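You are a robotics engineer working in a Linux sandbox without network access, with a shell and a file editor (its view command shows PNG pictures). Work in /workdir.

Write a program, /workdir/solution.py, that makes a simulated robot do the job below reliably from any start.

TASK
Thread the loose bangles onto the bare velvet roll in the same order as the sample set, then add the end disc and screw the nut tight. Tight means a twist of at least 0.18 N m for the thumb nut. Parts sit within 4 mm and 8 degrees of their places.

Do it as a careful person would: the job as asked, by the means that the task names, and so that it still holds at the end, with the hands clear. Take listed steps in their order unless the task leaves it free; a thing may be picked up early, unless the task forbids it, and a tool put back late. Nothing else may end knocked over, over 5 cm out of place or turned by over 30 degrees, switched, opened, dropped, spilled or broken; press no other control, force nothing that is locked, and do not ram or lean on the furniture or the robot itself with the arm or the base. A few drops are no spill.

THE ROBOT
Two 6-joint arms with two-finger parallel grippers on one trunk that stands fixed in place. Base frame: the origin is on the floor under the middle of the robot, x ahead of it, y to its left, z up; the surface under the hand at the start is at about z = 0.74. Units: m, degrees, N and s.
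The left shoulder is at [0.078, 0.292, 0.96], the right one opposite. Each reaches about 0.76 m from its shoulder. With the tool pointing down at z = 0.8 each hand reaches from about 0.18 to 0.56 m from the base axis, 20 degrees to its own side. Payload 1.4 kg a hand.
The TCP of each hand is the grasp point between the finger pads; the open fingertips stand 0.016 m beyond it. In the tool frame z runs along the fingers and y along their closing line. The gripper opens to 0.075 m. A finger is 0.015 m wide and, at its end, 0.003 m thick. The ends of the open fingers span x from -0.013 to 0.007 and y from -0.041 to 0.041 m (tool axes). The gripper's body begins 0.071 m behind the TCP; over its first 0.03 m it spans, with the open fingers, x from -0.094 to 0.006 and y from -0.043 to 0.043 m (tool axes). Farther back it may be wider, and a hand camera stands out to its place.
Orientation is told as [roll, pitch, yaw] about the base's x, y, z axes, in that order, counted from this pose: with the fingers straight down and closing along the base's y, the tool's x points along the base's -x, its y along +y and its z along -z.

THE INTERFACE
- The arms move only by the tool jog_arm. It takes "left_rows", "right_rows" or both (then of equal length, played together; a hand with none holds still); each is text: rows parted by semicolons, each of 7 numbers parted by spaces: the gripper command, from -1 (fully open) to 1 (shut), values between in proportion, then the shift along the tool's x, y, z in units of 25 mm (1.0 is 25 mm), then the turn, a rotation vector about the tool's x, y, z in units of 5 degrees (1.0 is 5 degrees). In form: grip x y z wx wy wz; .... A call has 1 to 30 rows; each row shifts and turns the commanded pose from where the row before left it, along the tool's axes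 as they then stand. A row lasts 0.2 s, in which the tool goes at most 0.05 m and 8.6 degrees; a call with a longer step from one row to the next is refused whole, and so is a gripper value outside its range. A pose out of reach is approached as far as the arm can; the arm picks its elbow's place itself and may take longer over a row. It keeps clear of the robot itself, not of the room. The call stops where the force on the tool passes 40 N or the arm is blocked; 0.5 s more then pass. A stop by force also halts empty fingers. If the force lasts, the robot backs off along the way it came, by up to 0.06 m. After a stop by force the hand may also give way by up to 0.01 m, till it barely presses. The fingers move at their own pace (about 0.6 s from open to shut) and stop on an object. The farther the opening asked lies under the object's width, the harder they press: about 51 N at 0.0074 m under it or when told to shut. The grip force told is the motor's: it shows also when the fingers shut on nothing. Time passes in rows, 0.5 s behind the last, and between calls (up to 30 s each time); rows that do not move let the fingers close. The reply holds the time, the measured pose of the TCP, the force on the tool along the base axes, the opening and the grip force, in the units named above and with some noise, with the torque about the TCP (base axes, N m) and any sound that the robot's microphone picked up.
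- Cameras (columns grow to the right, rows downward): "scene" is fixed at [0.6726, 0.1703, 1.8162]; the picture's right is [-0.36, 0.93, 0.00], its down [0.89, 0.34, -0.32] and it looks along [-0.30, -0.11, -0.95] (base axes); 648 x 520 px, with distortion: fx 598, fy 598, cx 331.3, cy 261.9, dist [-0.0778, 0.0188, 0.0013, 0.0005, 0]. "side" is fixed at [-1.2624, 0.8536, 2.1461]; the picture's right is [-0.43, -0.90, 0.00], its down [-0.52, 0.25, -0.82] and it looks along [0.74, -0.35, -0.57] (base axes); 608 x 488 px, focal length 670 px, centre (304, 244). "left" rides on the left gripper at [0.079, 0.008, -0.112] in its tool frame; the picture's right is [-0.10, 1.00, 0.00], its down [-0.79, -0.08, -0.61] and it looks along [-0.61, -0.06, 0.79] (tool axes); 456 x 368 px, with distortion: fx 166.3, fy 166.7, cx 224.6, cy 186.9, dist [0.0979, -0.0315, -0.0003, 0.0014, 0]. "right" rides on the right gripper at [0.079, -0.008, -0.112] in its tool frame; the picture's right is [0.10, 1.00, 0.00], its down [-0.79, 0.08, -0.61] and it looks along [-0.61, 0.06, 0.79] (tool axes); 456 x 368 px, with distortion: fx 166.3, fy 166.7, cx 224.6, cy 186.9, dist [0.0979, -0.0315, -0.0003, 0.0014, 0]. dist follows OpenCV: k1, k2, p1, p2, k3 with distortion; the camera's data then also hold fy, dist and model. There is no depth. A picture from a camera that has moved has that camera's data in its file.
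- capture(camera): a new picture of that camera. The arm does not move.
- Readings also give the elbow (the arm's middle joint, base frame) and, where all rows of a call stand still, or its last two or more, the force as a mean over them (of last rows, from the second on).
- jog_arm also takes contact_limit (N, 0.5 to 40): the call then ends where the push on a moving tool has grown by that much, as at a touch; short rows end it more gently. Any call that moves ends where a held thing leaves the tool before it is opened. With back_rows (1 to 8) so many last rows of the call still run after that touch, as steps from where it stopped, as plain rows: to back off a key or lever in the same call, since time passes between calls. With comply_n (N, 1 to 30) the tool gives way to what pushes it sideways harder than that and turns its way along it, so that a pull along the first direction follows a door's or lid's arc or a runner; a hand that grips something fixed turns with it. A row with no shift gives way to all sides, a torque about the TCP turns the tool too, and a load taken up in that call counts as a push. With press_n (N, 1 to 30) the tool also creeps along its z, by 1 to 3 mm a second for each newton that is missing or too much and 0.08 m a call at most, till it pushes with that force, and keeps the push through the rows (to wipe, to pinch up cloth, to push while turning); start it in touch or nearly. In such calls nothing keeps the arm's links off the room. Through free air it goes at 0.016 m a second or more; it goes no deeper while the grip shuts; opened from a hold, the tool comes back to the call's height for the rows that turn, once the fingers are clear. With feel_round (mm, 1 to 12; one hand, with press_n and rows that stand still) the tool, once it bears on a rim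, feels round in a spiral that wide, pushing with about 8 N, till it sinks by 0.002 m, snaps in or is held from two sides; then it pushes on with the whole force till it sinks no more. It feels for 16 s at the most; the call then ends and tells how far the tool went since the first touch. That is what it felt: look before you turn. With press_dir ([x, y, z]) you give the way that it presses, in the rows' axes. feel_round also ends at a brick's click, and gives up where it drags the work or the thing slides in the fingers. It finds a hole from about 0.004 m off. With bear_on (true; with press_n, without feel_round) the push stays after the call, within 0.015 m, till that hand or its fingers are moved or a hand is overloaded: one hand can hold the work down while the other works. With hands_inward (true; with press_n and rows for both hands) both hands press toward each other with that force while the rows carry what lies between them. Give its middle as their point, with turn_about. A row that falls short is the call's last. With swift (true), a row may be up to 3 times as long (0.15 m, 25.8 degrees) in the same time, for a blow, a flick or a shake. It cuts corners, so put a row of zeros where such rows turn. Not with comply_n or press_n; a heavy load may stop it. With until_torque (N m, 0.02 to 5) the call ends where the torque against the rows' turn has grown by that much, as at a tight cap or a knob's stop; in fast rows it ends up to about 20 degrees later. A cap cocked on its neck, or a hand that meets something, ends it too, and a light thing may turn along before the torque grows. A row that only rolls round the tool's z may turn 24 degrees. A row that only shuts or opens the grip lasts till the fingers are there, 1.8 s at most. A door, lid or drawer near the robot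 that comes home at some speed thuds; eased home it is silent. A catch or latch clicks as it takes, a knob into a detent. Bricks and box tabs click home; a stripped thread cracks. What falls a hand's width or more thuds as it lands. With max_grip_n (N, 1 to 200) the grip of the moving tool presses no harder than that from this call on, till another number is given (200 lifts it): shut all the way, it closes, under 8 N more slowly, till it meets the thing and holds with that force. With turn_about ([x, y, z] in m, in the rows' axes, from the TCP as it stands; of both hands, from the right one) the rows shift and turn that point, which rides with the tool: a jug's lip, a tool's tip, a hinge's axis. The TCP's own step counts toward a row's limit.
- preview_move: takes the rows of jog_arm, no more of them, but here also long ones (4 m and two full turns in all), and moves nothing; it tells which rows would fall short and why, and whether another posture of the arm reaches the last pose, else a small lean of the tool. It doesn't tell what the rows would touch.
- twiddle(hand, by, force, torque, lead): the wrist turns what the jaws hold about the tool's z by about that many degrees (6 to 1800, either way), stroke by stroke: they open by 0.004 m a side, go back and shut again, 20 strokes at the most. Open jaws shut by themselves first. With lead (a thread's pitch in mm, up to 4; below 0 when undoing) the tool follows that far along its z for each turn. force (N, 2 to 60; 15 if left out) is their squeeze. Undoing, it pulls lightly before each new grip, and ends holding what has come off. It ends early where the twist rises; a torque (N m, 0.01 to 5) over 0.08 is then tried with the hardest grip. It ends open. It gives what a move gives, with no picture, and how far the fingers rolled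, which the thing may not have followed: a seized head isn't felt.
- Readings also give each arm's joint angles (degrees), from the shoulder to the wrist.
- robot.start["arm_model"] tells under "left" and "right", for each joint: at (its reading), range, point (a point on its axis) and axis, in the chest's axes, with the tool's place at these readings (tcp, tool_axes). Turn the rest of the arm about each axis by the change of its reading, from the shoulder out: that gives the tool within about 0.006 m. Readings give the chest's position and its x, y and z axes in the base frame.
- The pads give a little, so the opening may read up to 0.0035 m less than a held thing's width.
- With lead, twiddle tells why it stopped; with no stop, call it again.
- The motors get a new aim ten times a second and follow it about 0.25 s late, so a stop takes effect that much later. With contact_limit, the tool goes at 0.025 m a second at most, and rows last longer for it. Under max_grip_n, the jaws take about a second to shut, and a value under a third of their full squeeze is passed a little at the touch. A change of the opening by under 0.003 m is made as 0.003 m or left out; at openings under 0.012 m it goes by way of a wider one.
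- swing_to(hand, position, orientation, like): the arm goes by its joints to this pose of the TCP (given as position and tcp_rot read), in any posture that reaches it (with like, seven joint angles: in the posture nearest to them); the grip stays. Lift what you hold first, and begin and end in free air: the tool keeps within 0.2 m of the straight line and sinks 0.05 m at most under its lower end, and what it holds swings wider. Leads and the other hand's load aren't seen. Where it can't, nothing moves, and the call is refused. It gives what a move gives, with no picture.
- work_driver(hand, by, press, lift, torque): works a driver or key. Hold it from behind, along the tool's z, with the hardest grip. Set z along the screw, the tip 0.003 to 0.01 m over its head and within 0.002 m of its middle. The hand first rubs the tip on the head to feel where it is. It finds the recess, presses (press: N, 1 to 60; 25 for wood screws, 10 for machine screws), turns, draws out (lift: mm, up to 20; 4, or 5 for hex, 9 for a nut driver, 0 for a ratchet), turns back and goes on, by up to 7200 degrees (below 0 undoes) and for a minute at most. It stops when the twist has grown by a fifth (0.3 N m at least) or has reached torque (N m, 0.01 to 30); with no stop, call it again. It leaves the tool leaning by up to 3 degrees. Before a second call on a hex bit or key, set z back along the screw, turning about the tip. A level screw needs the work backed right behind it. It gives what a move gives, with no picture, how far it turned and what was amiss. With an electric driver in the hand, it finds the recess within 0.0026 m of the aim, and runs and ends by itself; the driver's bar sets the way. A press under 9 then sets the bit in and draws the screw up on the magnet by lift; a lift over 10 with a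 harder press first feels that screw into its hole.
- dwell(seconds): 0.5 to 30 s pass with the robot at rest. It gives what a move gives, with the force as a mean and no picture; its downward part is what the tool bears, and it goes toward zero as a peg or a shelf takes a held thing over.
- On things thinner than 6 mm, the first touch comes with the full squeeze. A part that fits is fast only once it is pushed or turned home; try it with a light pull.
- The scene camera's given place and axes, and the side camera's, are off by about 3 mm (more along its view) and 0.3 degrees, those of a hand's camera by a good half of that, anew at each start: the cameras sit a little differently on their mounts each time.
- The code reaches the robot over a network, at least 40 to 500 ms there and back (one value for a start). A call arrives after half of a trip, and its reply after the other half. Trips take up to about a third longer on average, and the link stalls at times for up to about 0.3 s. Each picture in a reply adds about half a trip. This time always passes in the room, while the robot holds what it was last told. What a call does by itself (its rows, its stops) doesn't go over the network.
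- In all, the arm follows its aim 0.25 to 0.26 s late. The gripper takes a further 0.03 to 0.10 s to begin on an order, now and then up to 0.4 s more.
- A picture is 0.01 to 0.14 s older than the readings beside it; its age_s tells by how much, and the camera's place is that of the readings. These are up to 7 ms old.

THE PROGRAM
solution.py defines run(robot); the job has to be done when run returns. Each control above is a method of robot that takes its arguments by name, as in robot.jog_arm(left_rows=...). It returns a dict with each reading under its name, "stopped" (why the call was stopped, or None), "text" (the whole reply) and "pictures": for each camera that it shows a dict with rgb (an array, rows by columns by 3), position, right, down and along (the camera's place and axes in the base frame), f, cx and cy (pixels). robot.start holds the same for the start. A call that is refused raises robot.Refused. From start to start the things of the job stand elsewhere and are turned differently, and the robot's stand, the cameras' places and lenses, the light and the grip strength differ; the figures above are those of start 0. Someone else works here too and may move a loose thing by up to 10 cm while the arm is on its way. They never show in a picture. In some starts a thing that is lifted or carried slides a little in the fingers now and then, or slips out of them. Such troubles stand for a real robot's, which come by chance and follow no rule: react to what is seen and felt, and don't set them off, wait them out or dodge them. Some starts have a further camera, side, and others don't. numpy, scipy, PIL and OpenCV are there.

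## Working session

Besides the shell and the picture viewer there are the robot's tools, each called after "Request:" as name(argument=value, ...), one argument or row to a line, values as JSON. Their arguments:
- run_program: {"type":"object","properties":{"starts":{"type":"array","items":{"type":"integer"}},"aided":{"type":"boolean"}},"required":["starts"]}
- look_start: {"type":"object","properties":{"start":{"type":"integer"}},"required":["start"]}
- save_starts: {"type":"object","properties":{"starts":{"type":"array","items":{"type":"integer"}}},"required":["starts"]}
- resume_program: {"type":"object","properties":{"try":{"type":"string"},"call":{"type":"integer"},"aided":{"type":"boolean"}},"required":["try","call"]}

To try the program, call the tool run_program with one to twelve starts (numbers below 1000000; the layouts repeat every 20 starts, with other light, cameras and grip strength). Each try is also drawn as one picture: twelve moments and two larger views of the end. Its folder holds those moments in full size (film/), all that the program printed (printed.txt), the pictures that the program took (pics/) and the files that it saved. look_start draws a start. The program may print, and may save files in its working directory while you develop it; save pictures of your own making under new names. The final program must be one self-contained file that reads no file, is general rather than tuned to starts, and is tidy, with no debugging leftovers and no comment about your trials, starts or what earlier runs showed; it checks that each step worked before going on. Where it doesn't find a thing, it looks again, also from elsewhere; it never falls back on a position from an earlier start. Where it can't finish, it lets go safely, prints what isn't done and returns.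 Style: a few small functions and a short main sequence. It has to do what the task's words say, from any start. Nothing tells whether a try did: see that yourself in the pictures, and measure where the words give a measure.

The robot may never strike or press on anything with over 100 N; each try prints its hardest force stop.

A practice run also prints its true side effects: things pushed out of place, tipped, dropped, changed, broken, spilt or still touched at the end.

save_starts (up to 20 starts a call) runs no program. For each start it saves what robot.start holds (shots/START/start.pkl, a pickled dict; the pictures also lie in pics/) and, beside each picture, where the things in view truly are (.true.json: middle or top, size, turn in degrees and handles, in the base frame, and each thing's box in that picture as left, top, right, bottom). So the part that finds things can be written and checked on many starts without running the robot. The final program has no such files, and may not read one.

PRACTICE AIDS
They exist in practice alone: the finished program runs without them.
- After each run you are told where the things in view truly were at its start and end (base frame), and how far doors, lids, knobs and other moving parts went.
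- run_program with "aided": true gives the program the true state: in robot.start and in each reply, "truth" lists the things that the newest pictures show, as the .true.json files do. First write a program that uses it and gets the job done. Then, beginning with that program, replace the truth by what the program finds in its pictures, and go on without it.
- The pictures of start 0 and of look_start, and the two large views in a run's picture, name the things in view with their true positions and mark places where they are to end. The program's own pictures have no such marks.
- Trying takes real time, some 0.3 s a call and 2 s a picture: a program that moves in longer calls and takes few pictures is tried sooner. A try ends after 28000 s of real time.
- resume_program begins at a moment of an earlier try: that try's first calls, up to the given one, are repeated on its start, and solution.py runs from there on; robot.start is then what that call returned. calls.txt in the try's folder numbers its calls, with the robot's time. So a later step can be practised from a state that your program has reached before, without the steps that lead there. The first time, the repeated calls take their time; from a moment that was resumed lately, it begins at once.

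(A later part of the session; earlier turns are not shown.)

```bash
cd /workdir && ls && wc -l src/*.py && cat dev/build.sh && cat dev/modes.py && cat dev/dbg.py
```

```text
__pycache__
dev
pics
runs
shots
solution.py
src
src_032
src_ctx5
src_ctx7
src_ctx8
src_ctx9
start0
view
   95 src/10_geometry.py
  120 src/20_shapes.py
  346 src/30_vision.py
  109 src/40_world.py
  325 src/50_arm.py
  654 src/60_job.py
 1649 total
#!/bin/bash
# usage: build.sh file...   (dev build with recorder)
cd /workdir; cat "$@" dev/rec.py > solution.py; python3 -m py_compile solution.py

# ======== DEV ONLY: test modes by start number ========
import os as _os
_START=int(_os.getcwd().split('start')[-1]) if 'start' in _os.getcwd() else 0
SHIFT=np.zeros(3); _MODE=_START//100; _rng=np.random.default_rng(_START)
_LIMIT={3:(1500,3000),7:(800,1800)}.get(_MODE,(3300,5800)); SPIN=False
if _MODE==3: read_sample=lambda arms:()
if _MODE==7: read_sample=lambda arms:tuple(str(k) for k in _rng.permutation('gold teal pearl blue green ruby green blue pearl teal gold'.split()))
if _MODE in(6,7):
    _centre=centre_over; _done=set()
    def centre_over(arm,yaw):
        global SHIFT
        n=len(arm.world.stack); s=np.zeros(3)
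        if arm.held.kind in BANGLES:
            if n not in _done: s=turn(UP,_rng.uniform(0,360))@X*_rng.choice([0,0,0,2.2,2.5,4] if _MODE==6 else [0,2.2,2.5,3,4])/1000
            _done.add(n); print('cond',arm.held.kind,n,_mm(s))
        SHIFT=turn(UP,yaw)@s
        return _centre(arm,yaw)


# ======== DEV ONLY: debugging hook ========
_EXTRA=[]; _G={}; _AIDED=False
def _mm(v): return '(%s)'%' '.join('%+.1f'%x for x in np.asarray(v)*1000)
def _true(name,near):
    T=[t for e in _LOG[-2:][::-1] for t in (e['truth'] or []) if name in t['name']]
    return min(T,key=lambda t:round(np.linalg.norm(np.array(t['centre'])-near)/.2)) if name=='bare' and T else min(T,key=lambda t:np.linalg.norm(np.array(t['centre'])-near)) if T else None
def _tr(name,near):
    t=_true(name,near); return '' if t is None else 'T%s tilt %d'%(_mm(near-t['centre']),t['tilt'])
def _note(v):
    e=v.entry; e.setdefault('state',v.state); e['stack']=v.arm.world.stack; e['stands']={k:t.place for k,t in v.arm.world.stands.items()}; return e['note']
_look=Arm.look
def _look2(self):
    v=_look(self); v.entry=_LOG[-1]; v.state=self.world.state[:34].copy(); _note(v); return v
Arm.look=_look2
def _item(N,shape,c,ax): N.setdefault('items',[]).append((shape.corner*1000,shape.squeeze,c,ax))
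def dbg(what,*a):
    if a and isinstance(a[0],View): v=a[0]; N=_note(v)
    if what=='read': N['read']=tuple(a[1]); _item(N,stand(*(v.arm.world.stack if a[1].kind=='roll' else FULL)),*a[1][1:3]); print('read',a[1].kind,'q%.2f'%a[1].quality,' '.join(a[2]))
    elif what in('inspect','track'):
        s,t=a[1:]; N[what]=s and tuple(s)
        if s: _item(N,SHAPES[s.kind],s.centre,s.axis)
        print(what,v.entry['side'],t.kind,t.place.round(3),'tilt %.0f'%angle(t.axis,UP),*(['none'] if s is None else [s.kind,'q%.2f'%s.quality,'d',_mm(s.centre-t.place),'tilt %.0f'%angle(s.axis,UP)]),_tr(t.kind,t.place),_G.pop('miss',''))
    elif what=='grip':
        arm,t=a; p,R=arm.true(arm.q); print('grip miss',_mm(p-holding(t.kind,t.place,t.axis,R)))
    elif what=='settle': arm,miss=a; _G['n']=_G.get('n',0)*('miss' in _G)+1; _G['miss']='m%d'%_G['n']+_mm(turn(UP,-arm.q[0]).dot(-miss))
    elif what=='held':
        s,arm=a[1:]; p,R=v.tool; N['held']=tuple(s); _item(N,held_part(arm)[0],s.centre,s.axis)
        N['msg']='q%.2f in%s L%.1f/%.0f g%.1f'%(s.quality,_mm(R.T@(s.centre-p)),np.degrees(np.arcsin(-R[:,0]@s.axis)),np.degrees(np.arcsin(R[:,1]@s.axis)),v.gap*1000)
        if apart(s.centre,v.arm.world.stands['roll'].place)>.03 or s.quality<.35: print('held',s.kind,N['msg'],_tr(s.kind,s.centre))
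    elif what=='lower':
        own,miss,m1,v2,other,part,arm=a[1:]; _item(N,stand(),*own[1:3]); sh,beside,ax=held_part(arm); q=0
        if v2: beside,q=part.centre,part.quality; N2=_note(v2); _item(N2,stand(),*other[1:3]); _item(N2,sh,beside,ax)
        else: other=own
        y=unit(v.tool[1][:,1]*[1,1,0]); F=np.array([np.cross(y,UP),y,UP]); k=arm.held.kind; t=_true(k,beside); r=_true('bare',own.centre); extra=''; N['miss']=miss
        if t and r: N['true']=np.array(t['centre'])-r['centre']+(.09-ROLL_TOP)*UP; extra='TRUE%s %d/%d'%(_mm(F@N['true']),t['tilt'],r['tilt'])
        print('  low',_mm(F@miss),extra,'own%+.1f'%((F@m1)[0]*1000),'q%.2f/%.2f/%.2f'%(own.quality,other.quality,q),N['msg'],_G.pop('miss',''))
    elif what=='stand':
        s,t=a[1:]; N['stand']=tuple(s); r=_true('bare' if s.kind=='roll' else 'sample',s.centre)
        if s.quality<.5 or apart(s.centre,t.place)>.008: print('stand',v.entry['side'],s.kind,'q%.2f'%s.quality,_mm(s.centre-t.place),r and r['centre'])
    elif what=='map': print('map',' '.join(sorted('%s(%.2f,%.2f)'%(t.kind,*t.place[:2]) for t in a[0].things)))
    elif what=='sunk':
        arm,d=a; k=arm.held.kind; s=''
        if _AIDED:
            v=(arm if arm.other.parked else arm.other).look(); t=_true(k,held_part(arm)[1]); r=_true('bare',UP); y=unit(arm.true(arm.q)[1][:,1]*[1,1,0]); F=np.array([np.cross(y,UP),y,UP])
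            if t and r: s='TRUE%s %d/%d'%(_mm(F@(np.array(t['centre'])-r['centre']+.09*UP)),t['tilt'],r['tilt'])
        print('sunk',k,'%.1f'%(d*1000),s,'g%.1f'%(arm.reply['finger_gap']*1000))
    elif what=='caught':
        roll,c,k,vote=a[1:]; _item(N,stand(*v.arm.world.stack),*roll[1:3]); _item(N,SHAPES[k],c.centre,c.axis); N['check']=(tuple(roll),vote,tuple(c))
        T=[t for t in v.entry['truth'] or [] if k in t['name'] and apart(np.array(t['centre']),roll.centre)<.03]
        print('check',k,'q%.2f gain %+.2f'%(roll.quality,vote),'caught z%.0f tilt %.0f q%.2f'%((c.centre-roll.centre)[2]*1000,angle(c.axis,UP),c.quality),[(round(t['centre'][2]*1000-751),t['tilt']) for t in T])
    elif what=='crest':
        roll,b,r,z,arm,foot=a[1:]; _item(N,stand(*v.arm.world.stack),*roll[1:3]); _item(N,SHAPES[b.kind],b.centre,b.axis); t=_true(b.kind,b.centre); u=_true('bare',roll.centre)
        print('crest r%.1f z%.1f'%(r*1000,z*1000),'q%.2f/%.2f'%(roll.quality,b.quality),_mm(b.centre-foot),'dz%.0f'%((foot-roll.centre)[2]*1000),'tilt %.0f/%.0f'%(angle(b.axis,UP),heading(b.axis)),t and u and 'T%s %d'%(_mm(np.array(t['centre'])-u['centre']+.09*UP),t['tilt']),_G.pop('miss',''))
    elif what=='spread':
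        arm,foot,high,depth=a; p,R=arm.true(arm.q); tip=p+R@[.003,0,.016]+(arm.aside*R[:,1])+high*arm.reply['finger_gap']/2-foot-ROLL_TOP*UP; s=''
        if depth is None: r=_true('bare',foot); return print('spread',*_G.pop('sp'),r and (r['centre'][:2],r['tilt']))
        if _AIDED:
            v=arm.look(); T=[t for t in v.entry['truth'] if 'bangle' in t['name'] and 'bare' not in t['name'] and 'sample' not in t['name'] and apart(np.array(t['centre']),foot)<.03 and t['centre'][2]>.885]; s=''.join('T%d'%(t['tilt']) for t in T)
        _G.setdefault('sp',[]).append('%+.0f,%.1f,%.0f%s'%(tip@np.cross(high,UP)*1000,tip@high*1000,(tip[2]+ROLL_TOP)*1000,s))
    elif what=='cap':
        roll,s=a[1:]; _item(N,stand(*v.arm.world.stack),*roll[1:3]); _item(N,SHAPES[s.kind],s.centre,s.axis); t=_true(s.kind,s.centre); print('cap',s.kind,'q%.2f/%.2f'%(roll.quality,s.quality),_mm(s.centre-roll.centre),'tilt %.0f'%angle(s.axis,roll.axis),t and (t['centre'],t['tilt']))
    elif what=='stroke':
        roll,nut=a[1:]; _item(N,stand(*v.arm.world.stack),*roll[1:3]); t=_true('nut',nut); r=_true('bare',nut); _G['s']='stroke q%.2f'%roll.quality+(' z%.3f %4.0f roll %s %4.0f/%d'%(t['centre'][2],t['yaw'],r['centre'][:2],r['yaw'],r['tilt']) if t and r else '')
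    elif what=='twist':
        arm,p,R,idle=a; here,tool=arm.true(arm.q); _G.setdefault('tw',[]).append((arm.reply['torque'][2],*((here+tool@GRIP-p-R@GRIP)*1000),*np.subtract(arm.reply['force'],idle)))
    elif what=='nut':
        W=np.array(_G.pop('tw')); _EXTRA.append(W); print(_G.pop('s','dry'),'tw',' '.join('%3.0f'%x for x in W[:,0]*100),'| off %+.1f %+.1f %+.1f max %.1f f %+.1f %+.1f %.0f max %.1f'%(*W[:,1:4].mean(0),np.hypot(*W[:,1:3].T).max(),*W[:,4:].mean(0),np.hypot(*W[:,4:6].T).max()),'rise %.2f'%a[1] if a[1:] else '')
    elif what=='tight':
        s=a[0]; print('tight after %.1f turns'%(len(s.free)*s.share))
        if _AIDED: s.places(); print(_G.pop('s'))
        if globals().get('SPIN'): free=s.free; s.free=[[9]*12]*5; s.turn(); s.free=free; s.places(); print(_G.pop('s'))
    elif what!='pic': print(what,*(np.round(x,3) if isinstance(x,(float,np.ndarray)) else x for x in a))
```

```bash
cd /workdir && cat src/60_job.py
```

```text
# ---------------------------------------------------------------- finding things

TOUR = [(0.27, 0.39, 10), (0.45, 0.39, 75), (0.40, 0.39, -40), (0.47, 0.25, -80),
        (0.36, 0.24, 35), (0.27, 0.20, -10), (0.44, 0.08, -95), (0.27, 0.04, -15)]


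def tour(arms):
    """Pictures from all over the table."""
    shots, shift = [], next(arms[0].world.shifts)
    for arm in sorted(arms, key=lambda arm: arm.parked):
        for x, y, yaw in TOUR:
            place = np.array([x + 0.02 * shift, arm.out * (y - 0.04 * abs(shift)), TRAVEL])
            arm.visit(place, tool_axes(arm.out * (yaw + 12 * shift), 0))
            shots.append((arm.picture(), arm))
    return shots


def calibrate(world, shots):
    """Learn the arms' errors from the coloured bangles, which show plainly even in a wrongly placed picture."""
    for view in itertools.starmap(View, shots):
        sights = [sight for sight in loose_parts(view, ["green"]) if sight.kind in HUES and sight.quality > 0.68]
        world.take_in(view, world.match(sights, 0.1))
    world.things.clear()


def map_stands(world, shots):
    for kind in sorted({"roll", "sample"} - set(world.stands)):
        seen = []
        for view in itertools.starmap(View, shots):
            view.screens = []
            sights = [recognise_stand(view, kind, guess) for guess in stand_guesses(view)]
            seen += [(sight, view) for sight in sights if sight.quality > 0.45]
        if seen:
            support = [sum(b.quality - 0.4 for b, _ in seen if apart(a.centre, b.centre) < 0.015) + a.quality for a, _ in seen]
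            sight, view = seen[np.argmax(support)]
            world.stands[kind] = Thing(world, sight)
            world.take_in(view, {world.stands[kind]: sight})


def map_parts(world, shots):
    world.things.clear()
    for view in itertools.starmap(View, shots):
        world.take_in(view, world.match(loose_parts(view), 0.05))
    dbg('map', world)


def survey(arms):
    """Learn the arms' errors, and put the stands and the loose parts on the map."""
    world = arms[0].world
    for _ in range(3):
        shots = tour(arms)
        calibrate(world, shots)
        map_stands(world, shots)
        if len(world.stands) == 2:
            return map_parts(world, shots)
    raise Setback("the roll or the sample set is not in sight")


def side_views(arms, thing):
    """Poses from which a stand shows from the side, the best first."""
    lean, height, back = dict(sample=(32.0, 0.14, 0.085), roll=(28.0, 0.225, 0.07))[thing.kind]
    options = []
    for arm in arms:
        R = tool_axes(heading(thing.place - arm.chain.shoulder) + YAWS, lean)
        p = thing.place + height * UP - back * unit(R[..., 2] * [1, 1, 0])
        values = merit(arm, p, R, rise=0) - hidden(arm, p, R, thing.place + 0.05 * UP, thing) / 4
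        options += [(value, arm, *pose) for value, *pose in zip(values, p, R) if value > -50]
    return [option[1:] for option in sorted(options, key=lambda option: -option[0])]


def find_stand(view, kind):
    """A stand as it shows in this picture; if it has been moved, the map is put right."""
    world = view.arm.world
    thing, other = world.stands[kind], world.stands["roll" if kind == "sample" else "sample"]
    view.screens = [screen for screen in view.screens if (screen[1] != thing.place).any()]
    sight = fit_stand(view, kind, thing.place, world.stack, sway=1)
    if sight.quality < 0.5:
        guesses = [guess for guess in stand_guesses(view) if apart(guess, thing.place) < 0.12 and apart(guess, other.place) > 0.08]
        sight = max([sight] + [fit_stand(view, kind, guess, world.stack) for guess in guesses], key=lambda sight: sight.quality)
    dbg('stand', view, sight, thing)
    if sight.quality < 0.4:
        raise Setback(f"the {kind} does not show")
    if apart(sight.centre, thing.place) > 0.005:
        thing.put(sight.centre)
    return sight


def side_looks(arms, kind, watcher=None):
    """A stand as it shows from one side after another; a hand that is watching it looks first."""
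    for rank in [None] * bool(watcher) + [0, 4, 8, 2, 6, 1]:
        with contextlib.suppress(Setback):
            arm = watcher
            if rank is not None:
                poses = side_views(arms, arms[0].world.stands[kind])
                if not poses:
                    return
                arm, p, R = poses[rank % len(poses)]
                arm.visit(p, R)
            view = arm.look()
            yield view, find_stand(view, kind)


def read_sample(arms):
    """The order of the sample set, once two readings agree."""
    seen = []
    for view, sample in side_looks(arms, "sample"):
        order = read_stack(view, sample)
        dbg('read', view, sample, order)
        if order and order in seen:
            return order
        seen.append(order)
    raise Setback("the sample set cannot be read")


# ---------------------------------------------------------------- taking and carrying parts

BESIDE = 0.0265  # how far from the roll's axis a fingertip passes its side
SQUEEZE = dict(disc=(0.063, 0.054), nut=(0.034, 0.023))


def inspect(arm, thing, R, kind):
    """Hover over what may be a part of this kind, and look at it and its neighbours.

    What does not show from three sides is taken off the map.
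    """
    world = arm.world
    arm.visit(holding(thing.kind, thing.place, thing.axis, R) + HOVER * UP, R)
    view = arm.look()
    own = recognise_close(view, kind, thing.place)
    pairs = world.match(loose_parts(view, known=[own] * bool(apart(own.centre, thing.place) < 0.015)), 0.05)
    for other, sight in pairs.items():
        if apart(other.place, sight.centre) > 0.01:
            other.put(sight.centre)
    thing.loosen(0.003)
    world.take_in(view, pairs)
    thing.checked = thing in pairs
    dbg('inspect', view, pairs.get(thing), thing)
    if not thing.checked:
        thing.blocked.append(R[:, 1])
        if len(thing.blocked) > 2:
            world.things.remove(thing)
    return thing.checked and pairs[thing].kind == thing.kind == kind


def candidates(world, kind):
    """Parts taken to be of this kind; else those of which the map has more than the set needs."""
    surplus = Counter(thing.kind for thing in world.things) + Counter(world.stack) - Counter(world.parts)
    return ([thing for thing in world.things if thing.kind == kind]
            or [thing for thing in world.things if surplus[thing.kind] and not thing.checked])


def find_part(arms, kind):
    """A part of this kind, seen from close by; where the map has none, the table is searched anew."""
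    world = arms[0].world
    for search in (False, True):
        if search:
            map_parts(world, tour(arms))
        for _ in range(9):
            plans = [(*plan_pick(arms, thing), thing) for thing in candidates(world, kind)]
            plans = [plan for plan in plans if plan[0] > -50]
            if not plans:
                break
            _, arm, R, thing = max(plans, key=lambda plan: plan[0] + 10 * min(plan[3].votes[kind], 0.3) - 25 * len(plan[3].blocked))
            if inspect(arm, thing, R, kind):
                return thing
    raise Setback(f"no {kind} part is found within reach")


def track(arm, thing):
    """Put the map right by a close look at a part; did it show?"""
    view = arm.look()
    sight = Sight(thing.kind, *fit_near(view, SHAPES[thing.kind], thing.place, thing.axis, 1 if thing.kind == "nut" else 3))
    dbg('track', view, sight, thing)
    if sight.quality > 0.35 and apart(sight.centre, thing.place) < 0.01:
        thing.loosen(0.001)
        arm.world.take_in(view, {thing: sight})
        return True


def pick(arms, thing):
    """Take a part from outside with a light grip, and lift it; returns the arm that holds it."""
    world, kind = thing.world, thing.kind
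    value, arm, R = plan_pick(arms, thing)
    if value < -50:
        raise Setback(f"the {kind} part is out of reach")
    tilt = frame(thing.axis).T @ R
    thing.blocked.append(R[:, 1])
    arm.visit(holding(kind, thing.place, thing.axis, R) + HOVER * UP, R)
    for rise, within in ((0.012, 0.004), (0.003, 0.0015)):
        R = frame(thing.axis) @ tilt
        arm.settle(holding(kind, thing.place, thing.axis, R) + (HEIGHT[kind] + rise) * UP, R, within)
        if not track(arm, thing):
            raise Setback(f"the {kind} part is not where it was")
    for _ in range(2):
        p, R = arm.true(arm.q)
        arm.sink(max(0, (p - holding(kind, thing.place, thing.axis, R))[2]))
    track(arm, thing)
    dbg('grip', arm, thing)
    p, R = arm.true(arm.q)
    if np.linalg.norm((p - holding(kind, thing.place, thing.axis, R)) * [0.7, 0.7, 1]) > 0.005:
        raise Setback(f"the hand does not get to the {kind} part")
    arm.held = Held(kind, R.T @ (thing.place - p) * [1, 0, 1], np.degrees(np.arcsin(-R[:, 0] @ thing.axis)))
    arm.grip(*SQUEEZE.get(kind, (0.0655, 0.0618, 0.0582)))
    world.vacated += [thing.place] * (thing in world.things)
    arm.slide(HOVER * UP)
    see_held(arm, arm.look())
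    world.things = [other for other in world.things if other is not thing]
    return arm


def held_part(arm, shift=0.0, tip=0.0):
    """Shape, middle and axis of the part in the hand; a bangle gives in the grip."""
    (p, R), (kind, centre, lean) = arm.true(arm.q), arm.held
    shape = SHAPES[kind].squeezed(R[:, 1], min(1, arm.reply["finger_gap"] / 0.062) if kind in BANGLES else 1)
    return shape, p + R @ (centre + shift), R @ tool_axes(0, lean + tip)[2]


def see_held(arm, view):
    """Measure how the part sits in the fingers, and return its middle; the nut is too small to show its tilt."""
    (p, R), kind = arm.true(arm.q), arm.held.kind
    sway, tips = (0.5, [0]) if kind == "nut" else (3, [0, -15, 15])
    fits = [fit(view, *held_part(arm), slack=0.003, sway=sway)]
    if fits[0][2] < (0.5 if kind in BANGLES else 0.65):
        fits += [fit_near(view, *held_part(arm, rise * UP, tip), 2 * sway) for rise in (0, 0.004) for tip in tips]
    middle, axis, quality = max(fits, key=lambda found: found[2])
    dbg('held', view, Sight(kind, middle, axis, quality), arm)
    empty = view.gap < arm.gap + 0.0017 if kind in SQUEEZE else arm.reply["finger_force"] < 0.2 and quality < 0.55
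    if empty:
        arm.held = None
    if empty or quality < 0.35:
        raise Setback(f"the {kind} part is not in the fingers")
    arm.held = Held(kind, R.T @ (middle - p), arm.held.lean if kind == "nut" else np.degrees(np.arcsin(-R[:, 0] @ axis)))
    arm.aside += 0.3 * (arm.held.centre[1] - arm.aside)
    return middle


def let_go(arm):
    arm.grip(OPEN)
    arm.held = None
    arm.follow(arm.column(*arm.true(arm.q)))


def free_spots(world):
    """Clear places on the board, between the roll and the parts that lie on it; nearest to the robot's middle first."""
    roll = world.stands["roll"].place
    ends = [thing.place for thing in world.things + [world.stands["sample"]]] + world.vacated
    spots = np.array([roll + (end - roll) * share for end in ends for share in np.linspace(0.3, 1, 8)])
    room = np.min([apart(spots, thing.place) - (0.08 if thing.kind in HEIGHT else 0.12)
                   for thing in world.things + list(world.stands.values())], axis=0)
    spots = spots[room > 0] * [1, 1, 0] + BOARD * UP
    return spots[np.argsort(apart(spots, np.array([0.33, 0, 0])))]


def set_down(arm):
    """Lay the part in the hand on a clear place from which it can go onto the roll, or else where it came from."""
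    world, kind = arm.world, arm.held.kind
    thing = Thing(world, Sight(kind, world.vacated[-1], UP, 0))
    for spot in [*free_spots(world), world.vacated[-1]]:
        thing.put(spot)
        lean = np.clip(arm.held.lean, -20 if spot is world.vacated[-1] else -4, 36)
        centre = thing.place + (0.002 + 0.03 * np.sin(np.radians(abs(arm.held.lean - lean)))) * UP
        value, yaw = plan_carry(arm, centre, lean)
        if value > -50 and (spot is world.vacated[-1] or plan_pick([arm, arm.other], thing)[0] > -5):
            R = tool_axes(yaw, lean)
            p = centre - R @ arm.held.centre
            dbg('set down', kind, arm.side, centre, lean)
            arm.visit(p + HOVER * UP, R)
            for rise in (0.015, 0.004, 0):
                arm.settle(p + rise * UP, R)
            thing.votes[kind] = 1
            world.things.append(thing)
            return let_go(arm)
    raise Setback(f"there is no clear place for the {kind} part")


# ---------------------------------------------------------------- putting parts on the roll

def roll_top(view, last):
    """The roll itself, without the loosely seated bangles; where its top is hidden, it keeps the lean it was `last` seen with."""
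    world = view.arm.world
    last, sway = (last, 0.2) if last else (find_stand(view, "roll"), 1)
    view.screens = [screen for screen in view.screens if (screen[1] != world.stands["roll"].place).any()]
    if world.stack:
        high = (0.166 if "disc" in world.stack else stack_top(world.stack)) - BASE_TOP
        view.screens.append((tube(8, 33, high * 1000), last.centre + (BASE_TOP + high / 2) * last.axis, last.axis))
    shape = stand(*{"disc"} & set(world.stack))
    return Sight("roll", *fit(view, shape, last.centre, last.axis, slack=0.003, sway=sway, plain=False))


def see_across(arm, top, last):
    """The roll, and the part in this hand with its quality, as the other hand sees them; this hand sees the roll's `top` there."""
    view, (p, R) = arm.other.look(), arm.true(arm.q)
    screens, (shape, middle, axis) = view.screens, held_part(arm)
    tips = [p + R @ [-0.003, side * (arm.reply["finger_gap"] / 2 + 0.003), 0.016] for side in (1, -1)]
    view.screens = screens + [(shape, middle, axis)] + [(FINGER_SHAPE, tip, -R[:, 2]) for tip in tips]
    roll = roll_top(view, last)
    shift = roll.centre + ROLL_TOP * roll.axis - top
    view.screens = screens + [(FINGER_SHAPE, tip + shift, -R[:, 2]) for tip in tips]
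    found = fit(view, shape, middle + shift, axis, slack=0.004, sway=2)
    return view, roll, Sight(arm.held.kind, *(found if found[2] > 0.35 else fit_near(view, shape, middle + shift, axis, 2)))


def sureness(view, point):
    """A camera is sure of a point only across its line of sight."""
    ray = unit(point - view.eye)
    level = unit(np.cross(ray, UP))
    return np.outer(level, level) + 0.03 * (np.eye(3) - 0.9 * np.outer(ray, ray))


def offsets(arm, watched):
    """Again and again: where the part in the hand is from the top of the roll, and whether all cameras agree on it.

    The first looks, from higher up, show the roll best, and all later fits start from them.
    """
    first, first_across, bias = None, None, np.zeros(3)  # `bias`: what the other hand's view last added to this hand's
    while True:
        view = arm.look()
        middle = see_held(arm, view)
        view.screens.append(held_part(arm))
        own = roll_top(view, first)
        first, top = first or own, own.centre + ROLL_TOP * own.axis
        sure = not watched
        across = part = other = None
        if watched:
            across, other, part = see_across(arm, top - bias, first_across)
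            first_across, sure = first_across or other, min(own.quality, other.quality, part.quality) > 0.3
            if sure:
                mine, theirs = sureness(view, top), sureness(across, top)
                bias = np.linalg.solve(mine + theirs, theirs @ (part.centre - other.centre - ROLL_TOP * other.axis - middle + top))
        miss = middle - top + bias
        dbg('lower', view, own, miss, middle - top, across, other, part, arm)
        if own.quality < 0.3 or np.hypot(*miss[:2]) > 0.03:
            raise Setback(f"the roll is not under the {arm.held.kind} part")
        yield miss, sure


def centre_over(arm, yaw):
    """Bring the part in the hand onto the roll's axis; returns how high it is over the roll's foot.

    The other hand watches from the side, except for the nut, which the fingers hide from there.
    """
    kind, centre, lean = arm.held
    R, height = tool_axes(yaw, lean), poised(kind) - ROLL_TOP
    p = arm.world.stands["roll"].place + poised(kind) * UP - R @ centre
    arm.visit(p + HOVER * UP, R)
    if kind != "nut":
        value, *pose = plan_watch(arm, p, R)
        dbg('watch', value, yaw, heading(pose[1][:, 2]), apart(pose[0], p))
        if value < -50:
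            raise Setback("the other hand cannot watch the roll")
        arm.other.visit(*pose, alone=False)
    for step, (miss, sure) in zip(range(10), offsets(arm, kind != "nut")):
        if abs(arm.held.lean - lean) > 12:
            raise Setback(f"the {kind} part has turned in the fingers")
        misses = np.hypot(*(miss - SHIFT)[:2]) / 0.0006, abs(miss[2] - height) / (0.003 + 0.0001 * step ** 2), angle(held_part(arm)[2], UP) / 4
        if (sure or step > 4) and max(misses) < 1 + step / 10:
            return ROLL_TOP + miss[2]
        (here, axes), R = arm.true(arm.q), tool_axes(yaw, arm.held.lean)
        goal = here + (axes - R) @ arm.held.centre - miss + height * UP + SHIFT
        if step:
            arm.settle(goal, R, 0.0005)
        else:
            arm.settle(goal + 0.008 * UP, R, 0.002)
    raise Setback(f"the {kind} part cannot be centred over the roll")


def fetch(arms, kind):
    """Get a part into a hand that can bring it onto the roll; returns that arm and its yaw there."""
    world = arms[0].world
    roll = world.stands["roll"]
    for _ in range(3):
        caught, world.caught = world.caught, None
        arm = pick(arms, caught or find_part(arms, kind))
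        value, yaw = plan_carry(arm, roll.place + poised(kind) * UP, arm.held.lean, roll)
        if value > -50 and -14 < arm.held.lean < 38:
            return arm, yaw
        set_down(arm)
    raise Setback(f"no hand can bring the {kind} part to the roll")


def put_bangle(arm, yaw):
    """Bring a bangle round the roll's bevel, from where it slides down; any touch would tip it in the fingers."""
    centre_over(arm, yaw)
    dbg('sunk', arm, 0)


def put_disc(arm, yaw):
    """Lower the disc over the stud onto the roll."""
    for _ in range(3):
        centre_over(arm, yaw)
        sunk = arm.sink(0.024)
        dbg('sunk', arm, sunk)
        if sunk > 0.014:
            return
    raise Setback("the disc does not go over the stud")


def put_nut(arm, yaw):
    """Set the nut on the stud, where it centres itself."""
    sunk = arm.sink(centre_over(arm, yaw) - NUT_SET + 0.001)
    dbg('sunk', arm, sunk)


def note_caught(view, sight):
    """Note a part that hangs aslant on the roll, to be taken again."""
    world = view.arm.world
    world.caught = Thing(world, sight)
    world.take_in(view, {world.caught: sight})


def nudge_down(arms, bangle, roll, deeper):
    """Press down the high side of a bangle that hangs on the roll, with a fingertip that follows the bevel outward."""
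    kind, foot = bangle.kind, arms[0].world.stands["roll"].place
    value, arm, R = plan_nudge(arms, foot + ROLL_TOP * UP, unit(bangle.axis * [1, 1, 0]))
    dbg('nudge', value, arm.side, angle(R[:, 1], unit(bangle.axis * [1, 1, 0])), angle(R[:, 2], -UP), angle(bangle.axis, UP))
    if value < -50:
        raise Setback("the top of the roll is out of reach")
    hanging, high = (bangle.centre - roll.centre) @ frame(roll.axis), -R[:, 1] * np.sign(R[:, 1] @ bangle.axis)
    shift = (BESIDE - OPEN / 2) * high - arm.aside * R[:, 1]
    arm.visit(standing(foot + (ROLL_TOP + HOVER) * UP + shift, R), R)
    for rise in (0.012, 0.004):
        view = arm.look()
        view.screens.append((SHAPES[kind], foot + hanging, bangle.axis))
        roll = roll_top(view, None)
        view.screens = [(stand(), roll.centre, roll.axis)]
        bangle = Sight(kind, *fit(view, SHAPES[kind], roll.centre + frame(roll.axis) @ hanging, bangle.axis, slack=0.003, sway=3))
        ray = roll.centre + hanging[2] * roll.axis - view.eye  # the roll's axis lies this way; the bangle tells better how far
        foot = view.eye + ray * (bangle.centre - view.eye)[2] / ray[2] - hanging[2] * UP
        crest = bangle.centre - foot + 0.028 * unit(high - (high @ bangle.axis) * bangle.axis) + 0.45 * HEIGHT[kind] * bangle.axis
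        dbg('crest', view, roll, bangle, crest @ high, crest[2], arm, foot)
        arm.settle(standing(foot + (crest[2] + rise) * UP + shift, R), R, 0.0009, 0.3)
    radii = np.arange(BESIDE, np.clip(crest @ high - 0.0055, 0.005, 0.021), -0.0015)[::-1]
    heights = np.maximum(np.linspace(crest[2] + 0.002, 0.149, len(radii)), np.interp(radii, [0.019, BESIDE], [0.1615, 0.149])) - deeper
    gaps = OPEN - 2 * (BESIDE - radii)
    arm.grip(gaps[0] + 0.004, gaps[0])
    for arm.gap, depth in zip([*gaps, OPEN], -np.diff([crest[2] + 0.004, *heights, 0.137])):
        arm.sink(depth)
        dbg('spread', arm, foot, high, depth)
    dbg('spread', arm, foot, high, None)
    let_go(arm)


def bangle_is_on(arms, kind, watcher):
    """Has the bangle come down onto the stack? If it hangs on the roll's top, it is helped down."""
    for tried, deeper in enumerate([0.0015, 0.003, 0, 0.0045] * 2 + [None]):
        for view, roll in itertools.islice(side_looks(arms, "roll", watcher), 3):
            gain, bangle = stack_gain(view, roll, arms[0].world.stack, kind), on_top([(view, roll)], kind)
            dbg('caught', view, roll, bangle, kind, gain)
            hangs = angle(bangle.axis, roll.axis) > 9 and bangle.quality > 0.5 + gain / 4
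            if gain > 0.04 and (not hangs or tried > 3):
                return True
            if hangs:
                break
        else:
            return False
        if deeper is None:
            return note_caught(view, bangle)
        watcher = None
        with retrying(arms):
            nudge_down(arms, bangle, roll, deeper)


def disc_is_on(arms, kind, watcher):
    """Does the disc lie on the roll's top?"""
    for view, roll in itertools.islice(side_looks(arms, "roll", watcher), 3):
        disc = on_top([(view, roll)], kind)
        dbg('cap', view, roll, disc)
        if disc.quality > 0.45 and angle(disc.axis, roll.axis) < 8 and (disc.centre - roll.centre) @ roll.axis < 0.171:
            return True


def nut_is_on(arms, *_):
    """Does the nut sit upright on the stud, as seen from two sides?"""
    for _ in range(3):
        with retrying(arms):
            nut, looks = arms[0].world.stands["roll"].place + NUT_SET * UP, []
            _, arm, axes = plan_strokes(arms, nut)
            for R in axes[[-1, 0]]:
                arm.visit(holding("nut", nut, UP, R) + 0.025 * UP, R)
                view = arm.look()
                looks.append((view, find_stand(view, "roll")))
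            roll, sight = looks[-1][1], on_top(looks, "nut")
            dbg('cap', view, roll, sight)
            return sight.quality > 0.5 and (angle(sight.axis, roll.axis) < 12 or note_caught(view, sight))


def free_hands(arms):
    """After a setback: lay down what a hand still holds, and open it."""
    for arm in arms:
        for _ in range(2):
            with contextlib.suppress(Setback):
                if arm.held:
                    set_down(arm)
        arm.grip(OPEN)
        arm.held = None


@contextlib.contextmanager
def retrying(arms):
    """A setback ends the step, and leaves the hands ready for another try."""
    try:
        yield
    except Setback as reason:
        print(f"{reason}; trying again")
        free_hands(arms)


def add(arms, kind):
    """Put one part on the roll, and see that it is there."""
    world = arms[0].world
    put, is_on = dict(disc=(put_disc, disc_is_on), nut=(put_nut, nut_is_on)).get(kind, (put_bangle, bangle_is_on))
    for _ in range(9):
        at_roll, watcher = bool(world.caught), None
        with retrying(arms):
            arm, yaw = fetch(arms, kind)
            at_roll = True
            put(arm, yaw)
            let_go(arm)
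            watcher = None if arm.other.parked else arm.other
        if at_roll and is_on(arms, kind, watcher):
            world.stack += (kind,)
            return
    raise Setback(f"the {kind} part does not get onto the roll")


# ---------------------------------------------------------------- screwing the nut tight

class Strokes:
    """The strokes by which one hand turns the nut, and what they have taught about the arm."""

    def __init__(self, arms):
        self.home = arms[0].world.stands["roll"].place
        value, self.arm, self.axes = plan_strokes(arms, self.home + NUT_HOME * UP)
        dbg('strokes', value, self.arm.side, len(self.axes), np.degrees(np.arcsin(-self.axes[0, 2, 0])))
        if value < -50:
            raise Setback("the nut is out of reach")
        self.lags = np.zeros((len(self.axes), 3)) + self.arm.lag[2] * UP  # by how much the aim leads the hand at each step
        self.share = (len(self.axes) - 1) * STEP / 360  # of a full turn, in one stroke
        self.idle, self.free = [], []  # the forces read with an empty hand, and the twists while the nut ran freely

    def places(self):
        """Where the tool stands at each step."""
        view = self.arm.look()
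        roll = find_stand(view, "roll")
        nut = roll.centre + (NUT_HOME + 0.002) * roll.axis
        dbg('stroke', view, roll, nut)
        return holding("nut", nut, UP, self.axes) - self.arm.aside * self.axes[..., 1]

    def rehearse(self):
        """A stroke in the air over the nut, to learn how the hand trails its aim and what the joints' friction feels like."""
        arm, places, self.idle = self.arm, self.places() + 0.016 * UP, []
        arm.settle(places[0], self.axes[0])
        for p, R, lag in zip(places, self.axes, self.lags):
            arm.follow([arm.angles(p + lag, R)])
            here, tool = arm.true(arm.q)
            lag += 0.8 * (p + R @ GRIP - here - tool @ GRIP).clip(-0.008, 0.008)
            self.idle.append(arm.reply["force"])
            dbg('twist', arm, p, R, 0)
        dbg('nut', arm)
        arm.follow(arm.angles(places, self.axes)[::-1])

    def turn(self):
        """One clockwise stroke; has the twist risen well above the free run's?

        The roll stands loose: it is pressed onto the board, and the hand learns to give way where it pushes sideways.
        """
        arm, places = self.arm, self.places()
        arm.settle(places[0], self.axes[0], 0.0015, 0.5)
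        press = -0.11 * apart(places[0], arm.chain.shoulder) ** 2 * (UP + 0.2 * unit((places[0] - arm.chain.shoulder) * [1, 1, 0]))
        arm.grip(*SQUEEZE["nut"])
        if arm.reply["finger_gap"] < arm.gap + 0.0017:
            raise Setback("the nut is not between the fingers")
        twists, rises = [], [0]
        for i, (p, R, lag, idle) in enumerate(zip(places, self.axes, self.lags, self.idle)):
            arm.follow([arm.angles(p + lag + press, R)])
            lag[:2] += 0.0004 * np.subtract(arm.reply["force"], idle)[:2].clip(-3, 3)
            twists.append(arm.reply["torque"][2])
            rises.append(twists[i] - np.median([run[i] for run in self.free[-5:]]) if len(self.free) > 2 else 0)
            dbg('twist', arm, p, R, idle)
            tight = rises[-1] > 0.26 or min(rises[-2:]) > 0.14
            if tight:
                break
        else:
            self.free.append(twists)
        dbg('nut', arm, max(rises))
        arm.follow([arm.angles(p + lag, R)])
        arm.grip(0.05)
        arm.follow(arm.angles(places + 0.004 * UP, self.axes)[i::-1])
        return tight

    def screw_down(self):
        """Turn till the twist has risen in two of the last three strokes."""
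        arm, risen = self.arm, []
        arm.visit(holding("nut", arm.world.stands["roll"].place + NUT_SET * UP, UP, self.axes[0]) + 0.025 * UP, self.axes[0])
        arm.grip(0.05)
        for _ in range(0 if self.idle else 3):
            self.rehearse()
        while sum(risen[-3:]) < 2:
            if len(risen) * self.share > 10:
                raise Setback("the nut does not come tight")
            risen.append(self.turn())
        dbg('tight', self)


def tighten(arms):
    """Turn the nut till it is down on the disc and tight; if it comes off the stud, it is put on again."""
    world, strokes, turns = arms[0].world, None, 0
    for _ in range(5):
        if not strokes or apart(strokes.home, world.stands["roll"].place) > 0.025:
            strokes = Strokes(arms)
        before, tight = len(strokes.free), False
        with retrying(arms):
            strokes.screw_down()
            tight = True
        turns += (len(strokes.free) - before) * strokes.share
        if tight and turns > 3:
            return
        if not 2 < turns < 10 and not nut_is_on(arms):
            world.stack, turns = world.stack[:-1], 0
            add(arms, "nut")
    raise Setback("the nut does not come tight")


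# ---------------------------------------------------------------- the job

def start_up(arms):
    """Lift both hands away from whatever stands before them, and park them."""
    for arm in arms:
        if arm.true(arm.q)[0][2] < TRAVEL - 0.01:
            arm.slide([-0.025, 0, 0.03])
        arm.park()


def run(robot):
    world = World()
    arms = [Arm(robot, side, world) for side in ("left", "right")]
    arms[0].other, arms[1].other = arms[::-1]
    try:
        start_up(arms)
        survey(arms)
        world.parts = read_sample(arms) + ("disc", "nut")
        for kind in world.parts:
            dbg('=====', kind)
            add(arms, kind)
        tighten(arms)
        print("The set is threaded and the nut is tight.")
    except (Setback, robot.Refused) as reason:
        print(f"Not finished: {reason}. On the roll: {', '.join(world.stack) or 'nothing'}; the nut is not tight.")
        free_hands(arms)
    for arm in arms:
        with contextlib.suppress(Setback):
            arm.park()
```

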